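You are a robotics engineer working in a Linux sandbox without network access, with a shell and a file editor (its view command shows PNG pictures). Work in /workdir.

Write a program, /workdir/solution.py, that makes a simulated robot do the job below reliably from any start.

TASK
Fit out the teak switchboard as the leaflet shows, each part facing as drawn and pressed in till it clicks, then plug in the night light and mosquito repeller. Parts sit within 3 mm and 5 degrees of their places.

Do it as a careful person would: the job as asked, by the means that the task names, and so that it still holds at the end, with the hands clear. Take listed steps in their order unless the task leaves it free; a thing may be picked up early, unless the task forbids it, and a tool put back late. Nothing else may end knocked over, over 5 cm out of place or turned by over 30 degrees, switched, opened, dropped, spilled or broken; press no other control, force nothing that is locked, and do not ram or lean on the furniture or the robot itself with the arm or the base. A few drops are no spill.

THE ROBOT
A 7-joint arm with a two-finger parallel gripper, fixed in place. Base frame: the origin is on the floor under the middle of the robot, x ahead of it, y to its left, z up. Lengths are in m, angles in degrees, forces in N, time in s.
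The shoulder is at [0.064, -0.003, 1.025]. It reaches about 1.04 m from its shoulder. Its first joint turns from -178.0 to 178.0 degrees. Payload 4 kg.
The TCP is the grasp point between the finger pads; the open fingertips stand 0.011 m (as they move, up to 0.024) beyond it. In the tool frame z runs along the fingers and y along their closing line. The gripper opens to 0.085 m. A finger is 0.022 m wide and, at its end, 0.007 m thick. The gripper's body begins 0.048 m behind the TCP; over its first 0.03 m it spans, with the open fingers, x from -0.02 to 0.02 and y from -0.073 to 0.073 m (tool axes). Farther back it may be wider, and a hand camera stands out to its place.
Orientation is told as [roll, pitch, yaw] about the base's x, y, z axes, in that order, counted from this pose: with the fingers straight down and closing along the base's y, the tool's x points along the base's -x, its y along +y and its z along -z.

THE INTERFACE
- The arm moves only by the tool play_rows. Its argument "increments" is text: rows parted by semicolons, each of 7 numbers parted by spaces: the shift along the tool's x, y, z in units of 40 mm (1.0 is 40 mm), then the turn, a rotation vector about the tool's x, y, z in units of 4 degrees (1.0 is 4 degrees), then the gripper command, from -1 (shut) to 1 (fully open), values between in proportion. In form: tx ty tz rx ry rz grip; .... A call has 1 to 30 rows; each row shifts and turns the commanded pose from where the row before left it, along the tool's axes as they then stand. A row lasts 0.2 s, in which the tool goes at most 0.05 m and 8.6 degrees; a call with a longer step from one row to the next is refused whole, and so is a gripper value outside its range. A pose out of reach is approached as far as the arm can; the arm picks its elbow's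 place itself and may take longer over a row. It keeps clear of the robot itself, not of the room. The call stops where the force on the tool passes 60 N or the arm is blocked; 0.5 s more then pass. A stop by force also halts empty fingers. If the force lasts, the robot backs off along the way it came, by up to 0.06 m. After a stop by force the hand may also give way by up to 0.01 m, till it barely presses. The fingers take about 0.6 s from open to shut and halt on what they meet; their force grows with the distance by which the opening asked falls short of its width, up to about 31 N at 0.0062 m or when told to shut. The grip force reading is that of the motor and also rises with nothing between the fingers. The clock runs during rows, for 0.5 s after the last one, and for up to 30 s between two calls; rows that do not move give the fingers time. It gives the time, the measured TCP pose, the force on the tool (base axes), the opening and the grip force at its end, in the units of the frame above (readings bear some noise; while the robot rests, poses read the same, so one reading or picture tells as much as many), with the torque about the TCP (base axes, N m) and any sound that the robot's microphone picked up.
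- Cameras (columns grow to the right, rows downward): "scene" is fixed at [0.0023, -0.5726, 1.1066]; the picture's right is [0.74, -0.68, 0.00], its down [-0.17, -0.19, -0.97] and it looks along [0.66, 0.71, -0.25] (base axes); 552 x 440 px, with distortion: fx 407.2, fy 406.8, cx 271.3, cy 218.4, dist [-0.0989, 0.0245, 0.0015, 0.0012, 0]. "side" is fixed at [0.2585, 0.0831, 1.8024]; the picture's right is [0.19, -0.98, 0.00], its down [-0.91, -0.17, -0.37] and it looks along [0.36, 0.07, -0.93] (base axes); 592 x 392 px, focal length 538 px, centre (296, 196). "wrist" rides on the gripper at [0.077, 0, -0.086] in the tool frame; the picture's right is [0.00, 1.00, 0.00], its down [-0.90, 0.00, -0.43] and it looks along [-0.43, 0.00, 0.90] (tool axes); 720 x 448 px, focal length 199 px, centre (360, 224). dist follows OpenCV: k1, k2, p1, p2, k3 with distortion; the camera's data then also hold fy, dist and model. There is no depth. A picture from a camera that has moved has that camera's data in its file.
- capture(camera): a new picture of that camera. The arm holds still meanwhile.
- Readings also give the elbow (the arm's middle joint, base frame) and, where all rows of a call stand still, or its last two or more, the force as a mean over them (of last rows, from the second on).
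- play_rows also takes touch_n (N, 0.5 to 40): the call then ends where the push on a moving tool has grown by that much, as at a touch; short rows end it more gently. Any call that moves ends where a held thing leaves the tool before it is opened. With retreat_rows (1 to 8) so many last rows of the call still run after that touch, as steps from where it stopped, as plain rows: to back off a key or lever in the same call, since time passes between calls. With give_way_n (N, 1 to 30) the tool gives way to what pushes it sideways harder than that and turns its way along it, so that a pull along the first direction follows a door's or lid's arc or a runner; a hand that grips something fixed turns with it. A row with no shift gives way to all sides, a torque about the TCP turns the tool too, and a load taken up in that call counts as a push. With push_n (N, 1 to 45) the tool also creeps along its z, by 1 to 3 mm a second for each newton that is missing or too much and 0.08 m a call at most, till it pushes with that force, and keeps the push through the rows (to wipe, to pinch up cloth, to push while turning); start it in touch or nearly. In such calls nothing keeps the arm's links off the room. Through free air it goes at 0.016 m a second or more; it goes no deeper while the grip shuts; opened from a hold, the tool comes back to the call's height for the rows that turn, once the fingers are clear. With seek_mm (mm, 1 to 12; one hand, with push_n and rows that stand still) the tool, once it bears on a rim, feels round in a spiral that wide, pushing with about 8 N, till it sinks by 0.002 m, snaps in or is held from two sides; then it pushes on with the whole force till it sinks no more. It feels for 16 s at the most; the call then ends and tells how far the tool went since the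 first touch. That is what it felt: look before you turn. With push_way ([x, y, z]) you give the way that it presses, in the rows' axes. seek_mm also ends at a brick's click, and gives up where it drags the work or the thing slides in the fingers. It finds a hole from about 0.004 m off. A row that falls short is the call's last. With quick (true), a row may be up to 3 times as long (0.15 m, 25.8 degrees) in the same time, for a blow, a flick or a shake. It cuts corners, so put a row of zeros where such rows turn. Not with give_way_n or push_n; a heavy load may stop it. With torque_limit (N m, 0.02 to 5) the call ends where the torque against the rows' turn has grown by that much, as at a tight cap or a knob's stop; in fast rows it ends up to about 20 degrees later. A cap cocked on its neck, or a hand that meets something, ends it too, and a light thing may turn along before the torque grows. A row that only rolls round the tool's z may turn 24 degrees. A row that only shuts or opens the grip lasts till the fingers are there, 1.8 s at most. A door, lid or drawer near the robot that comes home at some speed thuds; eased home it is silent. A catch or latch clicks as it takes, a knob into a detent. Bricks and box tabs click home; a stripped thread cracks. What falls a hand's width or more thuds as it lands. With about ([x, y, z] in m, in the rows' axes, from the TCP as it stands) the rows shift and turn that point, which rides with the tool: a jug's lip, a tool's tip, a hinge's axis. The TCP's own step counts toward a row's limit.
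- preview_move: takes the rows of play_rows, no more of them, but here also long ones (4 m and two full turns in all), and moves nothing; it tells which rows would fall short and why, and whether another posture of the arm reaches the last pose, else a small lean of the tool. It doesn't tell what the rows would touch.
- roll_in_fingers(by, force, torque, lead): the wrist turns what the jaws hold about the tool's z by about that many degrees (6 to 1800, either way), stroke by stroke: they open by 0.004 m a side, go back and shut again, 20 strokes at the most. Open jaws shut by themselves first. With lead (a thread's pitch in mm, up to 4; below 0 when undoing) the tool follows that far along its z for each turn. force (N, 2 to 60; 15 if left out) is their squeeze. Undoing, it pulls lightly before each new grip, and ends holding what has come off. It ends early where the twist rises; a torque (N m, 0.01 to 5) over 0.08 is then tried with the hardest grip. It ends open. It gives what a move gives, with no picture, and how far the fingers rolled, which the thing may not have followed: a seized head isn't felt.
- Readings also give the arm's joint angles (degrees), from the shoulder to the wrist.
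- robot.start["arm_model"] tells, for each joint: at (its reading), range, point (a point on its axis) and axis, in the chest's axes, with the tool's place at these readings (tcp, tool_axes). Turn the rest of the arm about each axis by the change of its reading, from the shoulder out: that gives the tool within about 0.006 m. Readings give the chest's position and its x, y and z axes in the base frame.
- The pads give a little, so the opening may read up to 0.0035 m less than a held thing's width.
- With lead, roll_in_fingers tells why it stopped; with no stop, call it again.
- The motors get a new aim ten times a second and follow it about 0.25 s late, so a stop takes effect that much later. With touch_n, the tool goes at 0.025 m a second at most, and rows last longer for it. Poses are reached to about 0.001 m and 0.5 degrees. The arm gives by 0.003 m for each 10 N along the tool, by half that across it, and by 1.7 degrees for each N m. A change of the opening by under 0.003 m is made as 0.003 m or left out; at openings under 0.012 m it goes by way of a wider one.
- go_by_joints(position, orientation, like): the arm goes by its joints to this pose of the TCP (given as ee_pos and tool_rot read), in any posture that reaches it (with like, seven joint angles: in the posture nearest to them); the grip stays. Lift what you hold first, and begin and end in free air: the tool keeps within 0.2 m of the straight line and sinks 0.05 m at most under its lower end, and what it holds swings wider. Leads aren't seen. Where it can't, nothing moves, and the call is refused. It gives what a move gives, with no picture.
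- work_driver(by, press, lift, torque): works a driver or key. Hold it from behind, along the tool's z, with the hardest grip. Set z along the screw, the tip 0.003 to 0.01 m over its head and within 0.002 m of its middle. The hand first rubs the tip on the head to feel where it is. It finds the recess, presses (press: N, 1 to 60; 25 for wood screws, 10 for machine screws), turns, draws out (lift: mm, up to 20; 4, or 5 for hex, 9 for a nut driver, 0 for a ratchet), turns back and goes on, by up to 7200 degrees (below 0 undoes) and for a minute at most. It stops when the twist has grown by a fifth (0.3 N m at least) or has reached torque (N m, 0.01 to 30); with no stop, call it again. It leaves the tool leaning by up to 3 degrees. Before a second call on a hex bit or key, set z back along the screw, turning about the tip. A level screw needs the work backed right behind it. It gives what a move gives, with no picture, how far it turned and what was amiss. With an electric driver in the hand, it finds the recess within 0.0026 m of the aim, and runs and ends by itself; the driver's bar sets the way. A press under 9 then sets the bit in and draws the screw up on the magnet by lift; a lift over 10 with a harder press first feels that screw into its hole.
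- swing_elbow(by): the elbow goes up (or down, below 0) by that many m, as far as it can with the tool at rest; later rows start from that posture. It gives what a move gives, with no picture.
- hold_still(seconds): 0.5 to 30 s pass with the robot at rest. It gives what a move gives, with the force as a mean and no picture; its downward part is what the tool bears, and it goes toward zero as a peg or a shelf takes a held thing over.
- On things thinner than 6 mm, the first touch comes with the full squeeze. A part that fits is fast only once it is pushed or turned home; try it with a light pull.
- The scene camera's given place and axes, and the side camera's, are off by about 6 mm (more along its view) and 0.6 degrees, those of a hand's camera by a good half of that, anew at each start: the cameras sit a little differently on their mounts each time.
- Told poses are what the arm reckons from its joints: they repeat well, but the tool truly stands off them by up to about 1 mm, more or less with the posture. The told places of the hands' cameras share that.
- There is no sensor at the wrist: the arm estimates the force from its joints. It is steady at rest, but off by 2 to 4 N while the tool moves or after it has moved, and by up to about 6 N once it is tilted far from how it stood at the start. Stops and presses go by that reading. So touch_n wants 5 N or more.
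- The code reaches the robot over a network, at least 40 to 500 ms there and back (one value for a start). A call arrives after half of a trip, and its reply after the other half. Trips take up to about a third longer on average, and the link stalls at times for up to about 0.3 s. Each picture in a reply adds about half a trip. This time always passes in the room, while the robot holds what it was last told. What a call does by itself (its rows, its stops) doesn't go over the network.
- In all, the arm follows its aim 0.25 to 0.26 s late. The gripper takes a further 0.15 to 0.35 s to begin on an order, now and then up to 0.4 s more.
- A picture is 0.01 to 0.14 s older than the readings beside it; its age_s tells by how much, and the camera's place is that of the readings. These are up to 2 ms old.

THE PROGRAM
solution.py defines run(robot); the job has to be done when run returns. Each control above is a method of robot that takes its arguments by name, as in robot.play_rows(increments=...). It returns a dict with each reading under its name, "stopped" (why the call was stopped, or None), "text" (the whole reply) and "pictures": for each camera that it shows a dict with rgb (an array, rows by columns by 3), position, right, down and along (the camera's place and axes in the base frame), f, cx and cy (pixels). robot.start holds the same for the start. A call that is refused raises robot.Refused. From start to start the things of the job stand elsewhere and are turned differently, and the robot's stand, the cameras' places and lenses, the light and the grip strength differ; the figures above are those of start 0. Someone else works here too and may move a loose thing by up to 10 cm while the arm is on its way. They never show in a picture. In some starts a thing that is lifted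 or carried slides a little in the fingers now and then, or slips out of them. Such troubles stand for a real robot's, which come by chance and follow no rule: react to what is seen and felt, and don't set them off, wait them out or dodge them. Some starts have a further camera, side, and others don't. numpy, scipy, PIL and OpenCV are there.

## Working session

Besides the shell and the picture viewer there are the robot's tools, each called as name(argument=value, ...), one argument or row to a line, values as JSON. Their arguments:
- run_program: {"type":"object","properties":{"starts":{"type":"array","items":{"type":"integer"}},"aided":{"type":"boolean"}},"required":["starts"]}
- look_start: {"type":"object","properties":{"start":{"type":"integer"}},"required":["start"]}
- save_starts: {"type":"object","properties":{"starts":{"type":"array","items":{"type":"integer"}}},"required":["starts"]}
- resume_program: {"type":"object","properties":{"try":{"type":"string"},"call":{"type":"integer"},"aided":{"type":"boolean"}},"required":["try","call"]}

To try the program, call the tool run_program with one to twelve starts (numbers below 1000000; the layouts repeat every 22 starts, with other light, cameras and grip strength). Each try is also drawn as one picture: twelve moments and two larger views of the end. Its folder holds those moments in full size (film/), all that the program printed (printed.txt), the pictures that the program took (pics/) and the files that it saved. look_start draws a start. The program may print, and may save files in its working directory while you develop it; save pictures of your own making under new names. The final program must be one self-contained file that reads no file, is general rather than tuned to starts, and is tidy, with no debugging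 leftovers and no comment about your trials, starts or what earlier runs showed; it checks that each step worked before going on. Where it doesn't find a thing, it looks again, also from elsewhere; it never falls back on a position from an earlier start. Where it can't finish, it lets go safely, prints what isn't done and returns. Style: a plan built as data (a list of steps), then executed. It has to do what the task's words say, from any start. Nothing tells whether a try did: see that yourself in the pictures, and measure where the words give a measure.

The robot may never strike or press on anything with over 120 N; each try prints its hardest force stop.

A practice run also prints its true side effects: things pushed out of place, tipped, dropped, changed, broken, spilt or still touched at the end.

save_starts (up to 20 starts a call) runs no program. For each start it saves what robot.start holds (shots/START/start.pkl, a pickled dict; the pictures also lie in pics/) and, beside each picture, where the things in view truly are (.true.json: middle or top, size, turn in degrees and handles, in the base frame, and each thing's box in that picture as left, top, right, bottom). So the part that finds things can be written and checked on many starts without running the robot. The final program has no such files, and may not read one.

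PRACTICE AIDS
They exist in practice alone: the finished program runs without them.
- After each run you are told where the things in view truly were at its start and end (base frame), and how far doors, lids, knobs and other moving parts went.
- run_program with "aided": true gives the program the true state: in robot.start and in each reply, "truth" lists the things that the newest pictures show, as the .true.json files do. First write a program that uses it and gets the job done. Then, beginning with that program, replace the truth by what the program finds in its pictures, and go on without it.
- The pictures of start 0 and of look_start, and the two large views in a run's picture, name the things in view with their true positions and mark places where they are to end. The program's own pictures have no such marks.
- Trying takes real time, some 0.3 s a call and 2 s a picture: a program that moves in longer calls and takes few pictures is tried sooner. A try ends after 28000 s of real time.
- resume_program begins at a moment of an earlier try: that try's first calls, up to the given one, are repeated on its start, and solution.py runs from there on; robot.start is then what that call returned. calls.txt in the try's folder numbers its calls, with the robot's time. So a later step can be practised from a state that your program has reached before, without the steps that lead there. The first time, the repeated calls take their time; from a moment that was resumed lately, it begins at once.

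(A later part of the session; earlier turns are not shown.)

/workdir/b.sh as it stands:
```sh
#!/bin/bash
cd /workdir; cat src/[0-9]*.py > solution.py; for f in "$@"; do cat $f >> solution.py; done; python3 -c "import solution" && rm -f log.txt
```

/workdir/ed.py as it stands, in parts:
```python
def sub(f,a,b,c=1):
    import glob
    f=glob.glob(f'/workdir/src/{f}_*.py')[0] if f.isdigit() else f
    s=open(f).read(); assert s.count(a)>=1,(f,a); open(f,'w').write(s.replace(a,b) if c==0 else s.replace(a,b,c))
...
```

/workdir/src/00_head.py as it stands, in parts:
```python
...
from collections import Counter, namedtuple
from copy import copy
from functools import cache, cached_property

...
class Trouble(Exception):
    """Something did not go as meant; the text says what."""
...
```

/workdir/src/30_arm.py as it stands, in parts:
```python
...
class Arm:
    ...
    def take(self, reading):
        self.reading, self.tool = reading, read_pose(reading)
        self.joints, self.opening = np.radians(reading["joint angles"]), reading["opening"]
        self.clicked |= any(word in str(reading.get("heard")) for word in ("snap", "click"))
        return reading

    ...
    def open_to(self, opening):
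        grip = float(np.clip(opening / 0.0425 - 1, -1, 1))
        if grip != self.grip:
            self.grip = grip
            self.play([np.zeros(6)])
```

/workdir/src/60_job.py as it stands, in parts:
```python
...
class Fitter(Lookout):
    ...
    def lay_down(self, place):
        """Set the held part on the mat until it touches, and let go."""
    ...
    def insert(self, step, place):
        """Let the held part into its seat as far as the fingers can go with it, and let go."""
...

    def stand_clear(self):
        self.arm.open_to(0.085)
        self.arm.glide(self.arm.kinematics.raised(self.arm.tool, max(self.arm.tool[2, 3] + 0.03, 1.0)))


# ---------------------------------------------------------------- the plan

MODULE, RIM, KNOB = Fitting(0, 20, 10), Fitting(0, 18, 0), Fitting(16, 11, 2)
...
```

```bash
cd /workdir && cat src/30_arm.py src/40_plan.py
```

```text
# ---------------------------------------------------------------- arm

TOOL_ZERO = np.diag([-1.0, 1.0, -1.0])


def read_pose(reading):
    rotation = Rotation.from_euler("xyz", reading["tool_rot"], degrees=True).as_matrix()
    return pose(reading["ee_pos"], rotation @ TOOL_ZERO)


def aim(heading, lean=0.0):
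    """Tool axes: fingers down, the camera on the side of the heading, the fingers leaning that way (degrees)."""
    return turn(Z, heading) @ turn(Y, -lean) @ np.diag([1.0, -1.0, -1.0])


class Kinematics:
    """The arm's joints, from the model that the robot gives at the start."""

    def __init__(self, start):
        model = start["arm_model"]
        self.zero, self.limits = np.radians(model["at"]), np.radians(model["range"])
        self.points = np.array(model["point"]) + start["chest position"]
        self.axes = unit(np.array(model["axis"]))
        self.cross = np.array([np.cross(np.eye(3), axis) for axis in self.axes])
        self.tool = read_pose(start)
        self.shoulder = self.points[1]
        self.upper = np.linalg.norm(self.points[3] - self.points[1])
        self.fore = np.linalg.norm(self.points[5] - self.points[3])
        self.hand = np.linalg.norm(self.tool[:3, 3] - self.points[5])

    def forward(self, joints):
        T, points, axes = np.eye(4), [], []
        for point, axis, K, angle in zip(self.points, self.axes, self.cross, joints - self.zero):
            points.append(apply(T, point))
            axes.append(T[:3, :3] @ axis)
            R = np.eye(3) + np.sin(angle) * K + (1 - np.cos(angle)) * K @ K
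            T = T @ pose(point - R @ point, R)
        return T @ self.tool, np.array(points), np.array(axes)

    def postures(self, goals):
        """For many tool poses, nearly the joints that reach them with the elbow up."""
        wrist = goals[:, :3, 3] - self.hand * goals[:, :3, 2] - self.shoulder
        span = np.linalg.norm(wrist, axis=1)
        bend = np.arccos(np.clip((span ** 2 - self.upper ** 2 - self.fore ** 2) / (2 * self.upper * self.fore), -1, 1))
        swing = np.arctan2(wrist[:, 1], wrist[:, 0])
        lift = np.arccos(wrist[:, 2] / span) - np.arcsin(self.fore * np.sin(bend) / span)
        R = Rotation.from_euler("ZY", np.c_[swing, lift + bend]).inv().as_matrix() @ goals[:, :3, :3]
        return np.c_[swing, lift, 0 * lift, bend, -np.arctan2(R[:, 1, 2], R[:, 0, 2]),
                     np.arccos(R[:, 2, 2].clip(-1, 1)), np.arctan2(R[:, 2, 1], R[:, 2, 0])]

    def strain(self, goals):
        """A cost for poses near the joints' ends or with a straight wrist; infinite for those out of reach."""
        bend, roll, pitch, spin = np.degrees(abs(self.postures(goals)[:, 3:])).T
        twist = np.minimum(np.maximum(roll, spin), 180 - np.minimum(roll, spin))
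        cost = 2 * (ramp(bend, 35, 15) + ramp(bend, 125, 138) + ramp(pitch, 100, 110)) + 5 * ramp(pitch, 30, 8)
        return np.where((bend > 15) & (bend < 138) & (pitch < 110) & (twist < 168), cost + 4 * ramp(twist, 155, 168), np.inf)

    def raised(self, goal, height):
        """The pose lifted to a height, and drawn in if the arm does not reach that far up there."""
        up, inward = shifted(goal, Z * max(0, height - goal[2, 3])), unit((self.shoulder - goal[:3, 3]) * [1, 1, 0])
        tries = np.array([shifted(up, inward * by) for by in np.arange(0, 0.1, 0.01)])
        return tries[np.isfinite(self.strain(tries)).argmax()]

    def solve(self, goal, near):
        """The joints for a pose that are nearest to the given ones and well within their ranges, or None."""
        straight, found = self.postures(goal[None])[0], []
        for joints in (straight, straight * [1, 1, 1, 1, 1, -1, 1] + [0, 0, 0, 0, np.pi, 0, np.pi]):
            joints = self.polish(joints, goal)
            if joints is not None:
                spare = np.degrees(np.ptp(self.limits, axis=1) / 2 - abs(joints - self.limits.mean(1)))
                if spare.min() > 3:
                    way = abs(joints - near) @ [1, 1, 1, 1, 1, 1, 0.3] + abs(joints[4])
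                    found.append((way + 20 * ramp(spare[[4, 6]].min(), 15, 3), joints))
        return min(found, key=lambda pair: pair[0])[1] if found else None

    def polish(self, joints, goal):
        for _ in range(12):
            reached, points, axes = self.forward(joints)
            twist = Rotation.from_matrix(goal[:3, :3] @ reached[:3, :3].T).as_rotvec()
            error = np.r_[goal[:3, 3] - reached[:3, 3], 0.3 * twist]
            if np.linalg.norm(error) < 3e-4:
                return wrap(joints)
            J = np.vstack([np.cross(axes, reached[:3, 3] - points).T, 0.3 * axes.T]) * [1, 1, 0.3, 1, 1, 1, 1]
            joints = joints + J.T @ np.linalg.solve(J @ J.T + 1e-5 * np.eye(6), error) * [1, 1, 0.3, 1, 1, 1, 1]
        return None


def wrap(angle):
    return (angle + np.pi) % (2 * np.pi) - np.pi


class Arm:
    """The robot's controls in terms of tool poses."""

    def __init__(self, robot):
        self.robot, self.kinematics, self.grip, self.clicked = robot, Kinematics(robot.start), 1.0, False
        self.take(robot.start)

    def take(self, reading):
        self.reading, self.tool = reading, read_pose(reading)
        self.joints, self.opening = np.radians(reading["joint angles"]), reading["opening"]
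        self.clicked |= any(word in str(reading.get("heard")) for word in ("snap", "click"))
        return reading

    def rows(self, start, goal, step):
        distance, angle = apart(start, goal)
        count = int(max(1, np.ceil(distance / step), np.ceil(angle / min(8.0, 1 + 500 * step))))
        poses = [between(start, goal, i / count) for i in range(count + 1)]
        return [to_twist(inverse(a) @ b) for a, b in zip(poses, poses[1:])]

    def play(self, rows, **options):
        """Play rows of shift and turn; tell whether they were stopped."""
        scale = np.repeat([1 / 0.04, np.degrees(1) / 4], 3)
        lines = [" ".join(f"{v:.5f}" for v in (*(row * scale), self.grip)) for row in rows]
        for first in range(0, len(lines), 30):
            if self.take(self.robot.play_rows(increments="; ".join(lines[first:first + 30]), **options))["stopped"]:
                return True
        return False

    def glide(self, *goals, step=0.03, rest=1, **options):
        """Go along straight lines; tell whether something stopped the tool."""
        poses = [self.tool, *goals]
        rows = [row for a, b in zip(poses, poses[1:]) for row in self.rows(a, b, step)]
        return self.play(rows + [np.zeros(6)] * rest, **options)

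    def settle(self, goal, lift=6 * MM):
        """Come to a pose exactly. The joints stick on tiny moves, so each try comes down from above."""
        for _ in range(3):
            self.glide(shifted(goal, Z * lift), goal, step=2 * MM, rest=2)
            off = goal[:3, 3] - self.tool[:3, 3]
            if np.linalg.norm(off[:2]) < 0.35 * MM and abs(off[2]) < MM and apart(goal, self.tool)[1] < 0.5:
                return

    def swing(self, goal, joints):
        angles = Rotation.from_matrix(goal[:3, :3] @ TOOL_ZERO).as_euler("xyz", degrees=True)
        try:
            return self.take(self.robot.go_by_joints(position=goal[:3, 3].tolist(), orientation=angles.tolist(),
                                                     like=np.degrees(joints).tolist()))["stopped"]
        except self.robot.Refused:
            return self.glide(goal)

    def must(self, stopped):
        if stopped:
            raise Trouble(f"the arm was stopped: {self.reading['stopped']}")

    def open_to(self, opening):
        grip = float(np.clip(opening / 0.0425 - 1, -1, 1))
        if grip != self.grip:
            self.grip = grip
            self.play([np.zeros(6)])


# ---------------------------------------------------------------- room to move

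def hand_room(narrow, wide):
    """Boxes (middle, half size) round the hand between two openings; all but the fingers get room to spare."""
    both = np.reshape([hand_boxes(narrow), hand_boxes(wide)], (2, -1, 3, 2)) * MM
    low, high = both[..., 0].min(0), both[..., 1].max(0)
    half = (high - low) / 2
    half[2:] += 4 * MM
    return np.stack([(low + high) / 2, half], axis=1)


class Obstacles:
    """Things as boxes."""

    def __init__(self, things):
        solids = [(thing.pose, solid) for thing in things for solid in thing.model.solids if not solid.mark]
        self.middles = np.reshape([apply(at, solid.middle) for at, solid in solids], (-1, 3))
        self.axes = np.reshape([at[:3, :3] for at, _ in solids], (-1, 3, 3))
        self.halves = np.reshape([solid.half for _, solid in solids], (-1, 3))
        self.extents = np.einsum("mij,mj->mi", abs(self.axes), self.halves)

    def gaps(self, tools, rooms, way=np.zeros(3), far=0.012):
        """For each tool pose the least gap, up to far, that boxes riding with it leave while it goes a way."""
        rooms = np.broadcast_to(rooms, (len(tools), *rooms.shape[-3:]))
        way, gaps = np.broadcast_to(way, (len(tools), 3)) / 2, np.full(len(tools), far)
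        middles = np.einsum("nij,nkj->nki", tools[:, :3, :3], rooms[:, :, 0]) + (tools[:, :3, 3] + way)[:, None]
        extents = np.einsum("nij,nkj->nki", abs(tools[:, :3, :3]), rooms[:, :, 1]) + abs(way)[:, None] + far
        for middle, axes, half, extent in zip(self.middles, self.axes, self.halves, self.extents):
            n, k = np.nonzero(np.all(abs(middles - middle) < extents + extent, axis=2))
            if len(n):
                edges = tools[n, :3, :3].transpose(0, 2, 1) @ axes
                across = np.cross(np.eye(3)[:, None], edges[:, None]).reshape(-1, 9, 3)
                normals = unit(np.concatenate([np.eye(3) + 0 * edges, edges, across + 1e-7 * Z], axis=1))
                between_middles = abs(normals @ ((middles[n, k] - middle) @ axes)[..., None])
                own = abs(normals @ edges.transpose(0, 2, 1)) @ rooms[n, k, 1, :, None]
                swept = abs(normals @ (way[n] @ axes)[..., None])
                np.minimum.at(gaps, n, ((between_middles - own - swept)[..., 0] - abs(normals) @ half).max(1))
        return gaps


# ---------------------------------------------------------------- ways to hold and to turn a part

class Grasps:
    """Ways to hold a part: the tool's poses in the part's frame, the widths held, the openings to come with."""

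    def __init__(self, rows):
        self.rows = rows
        self.poses, self.widths, self.openings, self.costs = map(np.array, zip(*rows))
        pairs = list(zip(self.widths.round(4), self.openings.round(4)))
        rooms = {pair: hand_room(*pair) for pair in set(pairs)}
        self.rooms = np.array([rooms[pair] for pair in pairs])


FINGER_PLAY = 9 * MM
PLANE = np.array(list(itertools.product(range(-31, 32, 2), [0], range(-41, 24, 2)))) * MM


def pinches(model, anchor, rotation, offsets):
    """For fingertips at some offsets from an anchor point: the tool's pose, the width held, the opening to come
    with, the area pinched flat, how far the two contacts lie out of line, and their distance from the anchor."""
    solids, reliefs = [solid for solid in model.solids if not solid.mark], []
    for eye in (10 * Y, -10 * Y):
        nearness = cast(solids, anchor + rotation @ eye, (PLANE - eye) @ rotation.T)[1]
        reliefs.append(10 - 10 / np.maximum(nearness, 0.5))
    points = (model.points - anchor) @ rotation
    for tip in offsets:
        beyond = np.maximum(abs(PLANE[:, 0] - tip[0]) - 11 * MM, PLANE[:, 2] - tip[2])
        inner, standing, outer = (np.array([r[beyond < by * MM].max() for r in reliefs]) for by in (-2.9, 0.1, 2.1))
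        if inner.min() > 0 and np.all(outer - inner < 2.5 * MM) and tip[2] - points[:, 2].min() < 0.06:
            left, right = ((beyond < 0.1 * MM) & (r > top - 0.7 * MM) for r, top in zip(reliefs, standing))
            width, middle = standing.sum(), (standing[0] - standing[1]) / 2
            skew = np.linalg.norm(PLANE[left, None] - PLANE[right], axis=2).min()
            yield (pose(anchor + rotation @ (tip + middle * Y - fingertip(width) * Z), rotation), width,
                   2 * abs(points[:, 1] - middle).max() + FINGER_PLAY, np.sum(left & right) * (2 * MM) ** 2, skew,
                   np.linalg.norm(PLANE[left].mean(0) + PLANE[right].mean(0)) / 2)


@cache
def grasps_of(name, rough=False):
    """Grasps square on a part's sides; or rough ones, askew or end to end, that will do to move it."""
    model, rows = MODELS[name], []
    if name == FRAME:
        width = 2 * model.high[1]
        return Grasps([(pose([side * 52 * MM, 0, fingertip(width) + height * MM], aim(90 - 90 * side)), width,
                        width + FINGER_PLAY, 0.2 * height) for side in (1, -1) for height in (2.5, 4.5)])
    anchors = [s.middle for s in model.solids if s.half.min() > 3.9 * MM and s.rounding < 10 * MM]
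    offsets = np.array(list(itertools.product((-6, 0, 6), [0], (-4, -1, 1.2, 3.2, 5.2, 8, 11)))) * MM
    square = [(Y, aim(0)), (X, aim(90))]
    ways = [(axis, R @ turn(X, by)) for axis, R in square for by in (-24, -12, 12, 24)] + [(Z, turn(X, 90))]
    for (axis, R), anchor, angle in itertools.product(ways if rough else square, anchors, range(0, 360, 15 if rough else 10)):
        rows += pinches(model, anchor, turn(axis, angle) @ R, offsets)
    flipped, found = pose(rotation=turn(Z, 180)), []
    for tool, width, opening, area, skew, lever in rows:
        if opening < 0.08 and (skew < 0.3 * width if rough else area > 70 * MM ** 2):
            cost = 4 * ramp(area / MM ** 2, 280, 40) + lever / (8 * MM) + 12 * skew / width
            found += [(tool, width, opening, cost), (tool @ flipped, width, opening, cost)]
    return Grasps(found)


@cache
def rests_of(name):
    """The ways to lay a part on the plane z = 0, about the origin: the pose to let go in and the pose it then takes."""
    model = MODELS[name]
    centre = np.average([s.middle for s in model.solids], axis=0, weights=[s.half.prod() for s in model.solids])
    broad, pins = bool(model.high[0] > 18 * MM), sum(solid.colour == "brass" for solid in model.solids)
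    lying = [max((turn(axis, tilt) for tilt in range(72, 109)), key=lambda R: ((model.points - centre) @ R[2]).min())
             for axis in [Y, -Y] + [X, -X] * broad]
    pairs = [(R, R) for R in lying + [np.eye(3)] * (pins != 2)]
    pairs += [(R @ turn(Z, by), R) for R in lying for by in (-57, 57)] * (pins == 2)
    return [[pose(-R @ model.middle * [1, 1, 0] - Z * (model.points @ R[2]).min(), R) for R in pair] for pair in pairs]


def way_out(tools):
    """The direction nearest to straight up in which the fingers slide off a thing between them."""
    closing = tools[..., :3, 1]
    return unit(Z - closing * closing[..., 2:])


Move = namedtuple("Move", "cost grasp place final")
NO_MOVE = Move(np.inf, None, None, False)


class Planner:
    """Chooses how to take a part and where to put it: in its seat, or on the mat to be taken in another way."""

    HANDLING = 8

    def __init__(self, kinematics, name, bench, firm, loose):
        self.kinematics, self.name, self.bench, self.things = kinematics, name, bench, firm + loose
        self.firm, self.loose, self.grasps = Obstacles(firm), Obstacles(loose), grasps_of(name)

    def costs(self, grasps, at, steep=62, leeway=5):
        """What it costs to have the hand on the part at a pose, for each grasp; the hand may lean only so far."""
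        tools, costs = at @ grasps.poses, np.full(len(grasps.poses), np.inf)
        tilt = np.degrees(np.arccos(-tools[:, 2, 2].clip(-1, 1)))
        chosen = np.flatnonzero((tilt < steep + leeway) & (abs(tools[:, 2, 1]) < 0.6))
        if len(chosen):
            tools, way = tools[chosen], 0.05 * way_out(tools[chosen])
            above = tools.copy()
            above[:, :3, 3] += way
            firm, loose = (things.gaps(tools, grasps.rooms[chosen], way) / MM for things in (self.firm, self.loose))
            costs[chosen] = (grasps.costs[chosen] + 5 * (tilt[chosen] / steep) ** 3
                             + np.maximum(self.kinematics.strain(tools), self.kinematics.strain(above))
                             + np.where(firm > 0, 2 * ramp(firm, 4, 1.2) + 16 * ramp(firm, 1.2, 0), np.inf)
                             + np.where(loose > -6, 3 * ramp(loose, 8, 1) + 60 * ramp(loose, 1, -6), np.inf))
        return costs

    def seatings(self, grasps, seat, slack, leeway=7):
        """For each grasp the cost of seating the part and the pose at which to let go of it, up to slack too high."""
        choices = list(itertools.product(MODELS[self.name].same, np.arange(0, slack + 0.1, 2)))
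        places = np.array([seat @ pose(Z * height * MM) @ same for same, height in choices])
        costs = np.array([self.costs(grasps, place, 47, leeway) + 0.25 * up for place, (_, up) in zip(places, choices)])
        return costs.min(0), places[costs.argmin(0)]

    def stages(self, near):
        """Ways to lay the part down at a few free spots of the mat, each as a pair of poses like those of rests_of."""
        x, y = np.meshgrid(np.arange(-400, 401, 20), np.arange(-140, 101, 20))
        points = apply(self.bench, np.c_[x.ravel(), y.ravel(), np.full(x.size, MAT_Z)] * MM)
        standing = Obstacles([Thing("stands", STANDS, self.bench), *(t for t in self.things if t.name != "bench")])
        free = standing.gaps(np.array([pose(point) for point in points]), np.array([[0.03 * Z, 0.03 * Z]]), far=0.07)
        merit = np.where(free > MODELS[self.name].radius + 4 * MM, free, -np.inf)
        reach = np.linalg.norm((points - self.kinematics.shoulder)[:, :2], axis=1)
        merit -= 0.02 * np.linalg.norm(points - near, axis=1) + 0.15 * abs(reach - 0.55)
        found = []
        while len(found) < 3 and merit.max() > -np.inf:
            found.append(points[merit.argmax()])
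            merit[np.linalg.norm(points - found[-1], axis=1) < 0.08] = -np.inf
        return [pose(point, turn(Z, heading)) @ rest for point in found for heading in range(0, 360, 30)
                for rest in np.array(rests_of(self.name))]

    def choose(self, grasps, taking, seat, slack, now, direct=True):
        """The first move of the cheapest way to seat the part from its pose, given the cost of each grasp on it."""
        usable = np.flatnonzero(taking < taking.min() + 25)
        if not len(usable):
            return NO_MOVE
        grasps, taking, moves = Grasps([grasps.rows[k] for k in usable]), taking[usable], [NO_MOVE]
        if direct:
            seating, places = self.seatings(grasps, seat, slack)
            best = (taking + seating).argmin()
            moves.append(Move(taking[best] + seating[best], grasps.rows[best], places[best], True))
        if self.name != FRAME and moves[-1].cost > taking.min() + self.HANDLING + 4:
            stages = [(place, rest) for place, rest in self.stages(now[:3, 3])
                      if min(np.dot(apart(now @ same, rest), [500, 1]) for same in MODELS[self.name].same) > 25]
            laying, retaking = np.zeros((2, len(stages), len(self.grasps.rows)))
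            for k, (place, rest) in enumerate(stages):
                retaking[k] = self.costs(self.grasps, rest, leeway=1)
                laying[k] = retaking[k] if np.allclose(place, rest) else self.costs(self.grasps, place, leeway=1)
            to_go = (retaking + self.seatings(self.grasps, seat, slack, leeway=4)[0]).min(1, initial=1e3)
            for _ in range(2):
                onward = (laying + to_go[:, None]).min(0, initial=1e3) + self.HANDLING
                to_go = np.minimum(to_go, (retaking + onward).min(1, initial=1e3))
            for (place, rest), later in zip(stages, to_go):
                total = taking + self.costs(grasps, place, leeway=1 if len(taking) > 1 else 15)
                toppling = 3 * (not np.allclose(place, rest))
                moves.append(Move(total.min() + self.HANDLING + toppling + later, grasps.rows[total.argmin()], place, False))
        return min(moves, key=lambda move: move.cost)

    def fetch(self, part, seat, slack, failed, direct=True):
        """The best move from where a part lies; tool poses that have failed are shunned."""
        best = NO_MOVE
        for rough in (False, True):
            grasps = grasps_of(self.name, rough)
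            taking = self.costs(grasps, part.pose) + 6 * rough
            for tool in failed:
                others = inverse(tool) @ part.pose @ grasps.poses
                taking += 8 * ((np.linalg.norm(others[:, :3, 3], axis=1) < 0.02) & (others[:, 2, 2] > 0.95))
            best = min(best, self.choose(grasps, taking, seat, slack, part.pose, direct and not rough),
                       key=lambda move: move.cost)
            if best.cost < np.inf and taking.min() < 8 or self.name == FRAME:
                break
        return best
```

```bash
cd /workdir && cat src/50_look.py; cat ana.py; cat ed.py
```

```text
# ---------------------------------------------------------------- going about and looking

CALIBRATION = ((0, 150, 90, 22), (20, 150, 0, 0), (60, 100, 0, -25), (-20, 150, 180, 0), (-60, 100, 180, -25))
SURVEY = ((-360, 0), (-180, 0), (180, 0), (360, 0), (520, -100), (360, -160), (180, -160), (0, -160), (-180, -160),
          (-360, -160))
ON_THE_MAT = spread((4, 4, 0.15), (0.05, 0.05, 2))


def facing_away(at):
    """A level pose, turned round if need be so that its y points away from the robot."""
    return at @ pose(rotation=turn(Z, 180 * (at[:3, 1] @ at[:3, 3] < 0)))


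class Lookout:
    """What is known of the table, and the ways to go about over it and to learn more."""

    def __init__(self, robot, wanted):
        self.arm, self.wanted = Arm(robot), list(wanted)
        self.camera = Camera(robot.start["pictures"]["wrist"], self.arm.tool)
        self.board, self.bench, self.loose, self.held, self.stale = None, None, [], None, False

    def firm(self):
        return [self.board, *fixtures(self.bench)] if self.board else []

    def things(self, but=None):
        return [thing for thing in self.firm() + self.loose if thing is not but]

    def room(self):
        """Boxes round the hand and what it holds; the pose of a held thing is kept in the tool's axes."""
        room = hand_room(self.arm.opening, self.arm.opening)
        if self.held:
            points = apply(self.held.pose, self.held.model.points)
            room = np.vstack([room, [[(points.min(0) + points.max(0)) / 2, np.ptp(points, axis=0) / 2]]])
        return room

    def travel(self, goal):
        """Go up no more than needed, across as the joints like it, and down to the goal."""
        arm, kinematics, obstacles, room = self.arm, self.arm.kinematics, Obstacles(self.things()), self.room()
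        for height in min(arm.tool[2, 3], goal[2, 3]) + np.arange(0, 0.35, 0.015):
            start, end = kinematics.raised(arm.tool, height), kinematics.raised(goal, height)
            first, last = kinematics.polish(arm.joints, start), kinematics.solve(end, arm.joints)
            if first is not None and last is not None:
                count = 2 + int(max(abs(last - first) * [22, 20, 12, 14, 10, 12, 7.5]))
                path = np.array([kinematics.forward(joints)[0] for joints in np.linspace(first, last, count)])
                flips = first[5] * last[5] < 0
                if obstacles.gaps(path, room, far=0.06).min() > (0.05 if flips else 0.012):
                    break
        else:
            raise Trouble("there is no free way for the hand")
        if apart(arm.tool, start)[0] > 2 * MM:
            arm.must(arm.glide(start, rest=0))
        arm.must(arm.swing(end, last) if flips else arm.glide(*path[1:-1], end, step=0.04))
        if apart(arm.tool, end)[1] > 3:
            arm.must(arm.glide(kinematics.raised(arm.tool, height + 0.05)))
            arm.must(arm.swing(kinematics.raised(goal, height + 0.05), last))
        if flips or apart(arm.tool, goal)[0] > 2 * MM:
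            arm.must(arm.glide(goal, step=0.02))

    def snap(self):
        picture = self.arm.robot.capture(camera="wrist")["pictures"]["wrist"]
        return View(self.camera, picture, self.arm.tool, self.arm.opening)

    def snap_from(self, x, y, z, heading, lean):
        """A picture from a place over the mat (mm), in a list; the list is empty if the arm does not get there."""
        for more in (0, 10, 20):
            tool = pose(rotation=aim(heading, lean + more))
            tool = self.bench @ shifted(tool, np.array([x, y, z]) * MM - apply(tool, self.camera.place[:3, 3]))
            if np.isfinite(self.arm.kinematics.strain(tool[None])[0]):
                self.travel(tool)
                return [self.snap()]
        return []

    def snap_of(self, point, heading, rise):
        """A close picture of a point from about this heading and rise (degrees), with little turning of the wrist."""
        tools, costs = [], []
        for R in (aim(h, lean) for h in range(0, 360, 30) for lean in range(-30, 50, 15)):
            turning = apart(pose(rotation=R), pose(rotation=self.arm.tool[:3, :3]))[1]
            for aside, higher in itertools.product(range(-150, 181, 30), (0, 12, 24, 36)):
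                way = turn(Z, heading + aside) @ turn(Y, -rise - higher) @ X
                x, y, z = -way @ R
                if -0.06 * z < -x < 0.45 * z and abs(y) < 0.55 * z:
                    for distance in (0.115, 0.13, 0.15, 0.18, 0.22):
                        tools.append(pose(point + distance * way - R @ self.camera.place[:3, 3], R))
                        costs.append(distance / 0.025 + turning / 70 + abs(aside) / 30 + higher / 10)
        tools = np.array(tools)
        clear = Obstacles(self.things()).gaps(tools, self.room(), far=0.025) > 0.02
        costs = np.where(clear, costs + self.arm.kinematics.strain(tools), np.inf)
        if costs.min() == np.inf:
            raise Trouble("there is no room to take a close look")
        self.travel(tools[costs.argmin()])
        return self.snap()

    def find_case(self):
        """Look down on the room from several places until the case shows."""
        self.board = None
        for heading, reach in itertools.product((10, 45, -25, 80, -60), (0.56, 0.46)):
            self.travel(pose(turn(Z, heading) @ [reach, 0, 1.06], aim(heading, 25)))
            views = [self.snap()]
            case = find_long(Thing("board", CASE, np.eye(4)), views, [],
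                             sweep(CASE, views, np.arange(0.66, 0.92, 0.02), 6 * MM), spread(30, (0.3, 0.3, 10)))
            if case:
                self.bench = facing_away(level(case.pose, case.pose[2, 3]))
                self.board = case.at(self.bench)
                return
        raise Trouble("the switchboard is nowhere to be seen")

    def get_bearings(self):
        """Find the case, learn the camera's error from it and from a touch on its rim, and find all the parts."""
        self.find_case()
        views = sum((self.snap_from(x, 0, z, heading, lean) for x, z, heading, lean in CALIBRATION), [])
        self.camera.balance(views, self.firm())
        guesses = [self.bench @ pose(Z * up, turn(Z, way)) for way in (0, 180) for up in (0, 0.012, -0.012)]
        self.learn(views, max((calibrate(self.board.at(at), views) for at in guesses), key=lambda found: found[2]))
        height = self.touch(self.bench @ pose([0, -32 * MM, 0]), 0, 0.03, 6)
        if abs(height) > 0.024:
            raise Trouble("the case is not where it was seen")
        height += self.bench[2, 3]
        views += self.tour()
        self.camera.doubt = 1.2
        self.learn(views, calibrate(self.board, views, height))
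        bench = Thing("bench", BENCH, self.bench)
        self.bench = level(fit(bench, views, [self.board], ON_THE_MAT).pose, height)
        self.take_stock(views)

    def learn(self, views, calibration):
        self.board, self.camera.error, share = calibration
        if share < 0.7:
            raise Trouble("the pictures of the case disagree")
        self.bench = facing_away(self.board.pose)
        for view in views:
            view.correct(self.camera)

    def touch(self, spot, opening, above, force):
        """Bring the fingertips down on a level spot until they push with a force; returns their height over it."""
        tools = np.array([spot @ pose(Z * fingertip(opening), aim(heading)) for heading in (0, 180)])
        tool = min(tools, key=lambda T: apart(T, self.arm.tool)[1])
        self.travel(shifted(tool, Z * (above + 4 * MM)))
        self.arm.open_to(opening)
        self.arm.settle(shifted(tool, Z * (above - 4 * MM)))
        self.arm.glide(shifted(tool, -Z * (above + force / 1200)), step=3 * MM, rest=0, touch_n=force)
        height = self.arm.tool[2, 3] - tool[2, 3]
        self.arm.glide(shifted(self.arm.tool, Z * 0.025), rest=0)
        return height

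    def tour(self, shift=0):
        self.arm.open_to(0.085)
        return sum((self.snap_from(x + shift, y + shift / 2, 180, 90, 12) for x, y in SURVEY), [])

    def take_stock(self, views):
        """Strike out the loose parts that are gone from their places, and search the views for those missing."""
        for thing in list(self.loose):
            if thing.name == FRAME or not still_there(thing, views, self.things(thing)):
                self.loose.remove(thing)
        if FRAME in self.wanted:
            self.loose += self.find_frame(views)
        missing = Counter(name for name in self.wanted if name != FRAME) - Counter(t.name for t in self.loose)
        self.loose += find_parts(missing.elements(), views, self.things(), self.bench)

    def find_frame(self, views):
        frame, tops = Thing(FRAME, MODELS[FRAME], np.eye(4)), self.bench[2, 3] + np.array([MAT_Z + 20, MAT_Z + 12, 20]) * MM
        found = find_long(frame, views, self.things(), sweep(frame.model, views, tops, 3 * MM), spread((10, 10, 4), (0.5, 3, 4)))
        return [found] if found else []

    def follow_board(self, views):
        """Keep up with the board, which is loose on the mat; tell whether it shows about where it was."""
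        others = self.things(self.board)
        board = fit(self.board, views, others, ON_THE_MAT, reaches=(5, 3, 2, 2))
        found = outline_share(board, views, others, 100) > 0.5
        if found:
            self.board = board.at(level(board.pose, self.bench[2, 3]))
        return found

    def survey(self, shift):
        """Look over the whole table again."""
        views = self.tour(shift)
        if not self.follow_board(views):
            heading = heading_of(self.board.pose[:3, 0])
            rough = sweep(self.board.model, views, [self.board.pose[2, 3]], 4 * MM, (heading - 45, heading + 45))
            board = find_long(self.board, views, fixtures(self.bench), rough, spread((15, 15, 0.15), (0.05, 0.05, 6)))
            if not board:
                raise Trouble("the switchboard is out of sight")
            self.board = board.at(level(board.pose, self.bench[2, 3]))
        self.take_stock(views)
        self.stale = False

    def miss(self, thing):
        """Strike out a thing that is not at its place; it may be anywhere now."""
        self.loose.remove(thing)
        self.stale = True
        return Trouble(f"the {thing.name} is not where it was")

    def renew(self, thing, seen):
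        """Note a better sighting of a thing, which from now on comes first among its like."""
        self.loose.remove(thing)
        self.loose.insert(0, seen)

    def inspect(self, part):
        """Look at a loose part from three sides. Returns it as it lies, the views, and whether its facing is sure."""
        self.arm.open_to(0.085)
        others = self.things(part)
        if part.name == FRAME:
            views = [self.snap_of(apply(part.pose, [x, 0, 0]), heading_of(part.middle) + 180, 65) for x in (-0.08, 0.08)]
            found, lead = find_long(part, views, others, [part.pose], spread(6, (0.5, 3, 4))), np.inf
        else:
            heading = heading_of(part.pose[:3, 2 if abs(part.pose[2, 2]) < 0.8 else 1])
            views = [self.snap_of(part.middle, heading + by, rise) for by, rise in ((0, 42), (90, 60), (180, 42))]
            found, lead = identify(part, views, others)
        if not found:
            raise self.miss(part)
        self.renew(part, found)
        self.check_neighbours(found.middle, views)
        return found, views, lead > 1e-5

    def check_neighbours(self, point, views):
        """Make sure of the things near a point: one that has gone may be in the way."""
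        for thing in self.loose:
            near = thing.name != FRAME and np.linalg.norm(thing.middle - point) < 0.15
            if near and not still_there(thing, views, self.things(thing)):
                raise self.miss(thing)
import re,sys,numpy as np,collections
np.set_printoptions(suppress=True,precision=1,linewidth=200)
for run in sys.argv[1:]:
    print('==',run); name=''; D=[]; out=''
    for l in open(f'runs/{run}/log.txt'):
        w=l[11:].strip(); arr=[np.array(x.split(),float) for x in re.findall(r'\[([-\d. e]+)\]',w)]
        if w.startswith('inspect'): name=w[8:w.index('[')-1]
        if w.startswith('held') and len(arr)>2: D.append((arr[0],arr[1],arr[2],float(re.search(r'sh ([-\d.]+)',w)[1])))
        if w.startswith('plan'): out+=' |'+re.sub(r'.*\] (\d+) > (\d+) (\w)\w+.*',r'\1>\2\3',w)
        if w.startswith('let go') and D:
            d,r,t,s=D[-1]; out+=f' n{len(D)} d{d[[0,2]]}r{r[1]:.0f} e{(d-t)[[0,2]]} s{s}'; D=[]
            if out.split('|')[-1].split()[0][-1]=='f': out+=f' y{arr[0][1]} z{arr[0][2]}'
        if w.startswith('touch'): out+=' t'+w.split()[1]
        if w.startswith('heard'): out+=' '+w.split()[1].upper()
        if w.startswith(('TROUBLE','REFUSED','STOP')): out+=' !'+w[:50]+'!'
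        if w.startswith('survey'): out+=' SURVEY'
        if w.startswith(('FITTED','END','bearings')): print(l[:4],name[:7],out[:420],w if not w.startswith('FIT') else ''); out=''
def sub(f,a,b,c=1):
    import glob
    f=glob.glob(f'/workdir/src/{f}_*.py')[0] if f.isdigit() else f
    s=open(f).read(); assert s.count(a)>=1,(f,a); open(f,'w').write(s.replace(a,b) if c==0 else s.replace(a,b,c))
def block(f,start,end,new):
    import glob
    f=glob.glob(f'/workdir/src/{f}_*.py')[0]
    s=open(f).read(); i=s.index(start); j=s.index(end,i+1) if end else len(s); open(f,'w').write(s[:i]+new+s[j:])
```

```bash
cd /workdir && cp -r src bak/src_0440 && cat > /tmp/e.py <<'EOF'
import sys; sys.path.insert(0,'/workdir')
from ed import *
sub('30','''        for first in range(0, len(lines), 30):
            if self.take(self.robot.play_rows(increments="; ".join(lines[first:first + 30]), **options))["stopped"]:
                return True
        return False
''','''        for first in range(0, len(lines), 30):
            try:
                reading = self.robot.play_rows(increments="; ".join(lines[first:first + 30]), **options)
            except self.robot.Refused as refusal:
                raise Trouble(f"a move was refused: {refusal}") from refusal
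            if self.take(reading)["stopped"]:
                return True
        return False
''')
sub('60','''    def stand_clear(self):
        self.arm.open_to(0.085)
''','''    def stand_clear(self):
        """Set down what the hand may still hold, and raise it."""
        if self.held:
            with suppress(Trouble):
                self.lay_down(self.taken_at)
        self.arm.open_to(0.085)
''')
sub('00','''from copy import copy
''','''from contextlib import suppress
from copy import copy
''')
EOF
python3 /tmp/e.py && ./b.sh dev_log.py
```

```text
(no output)
```

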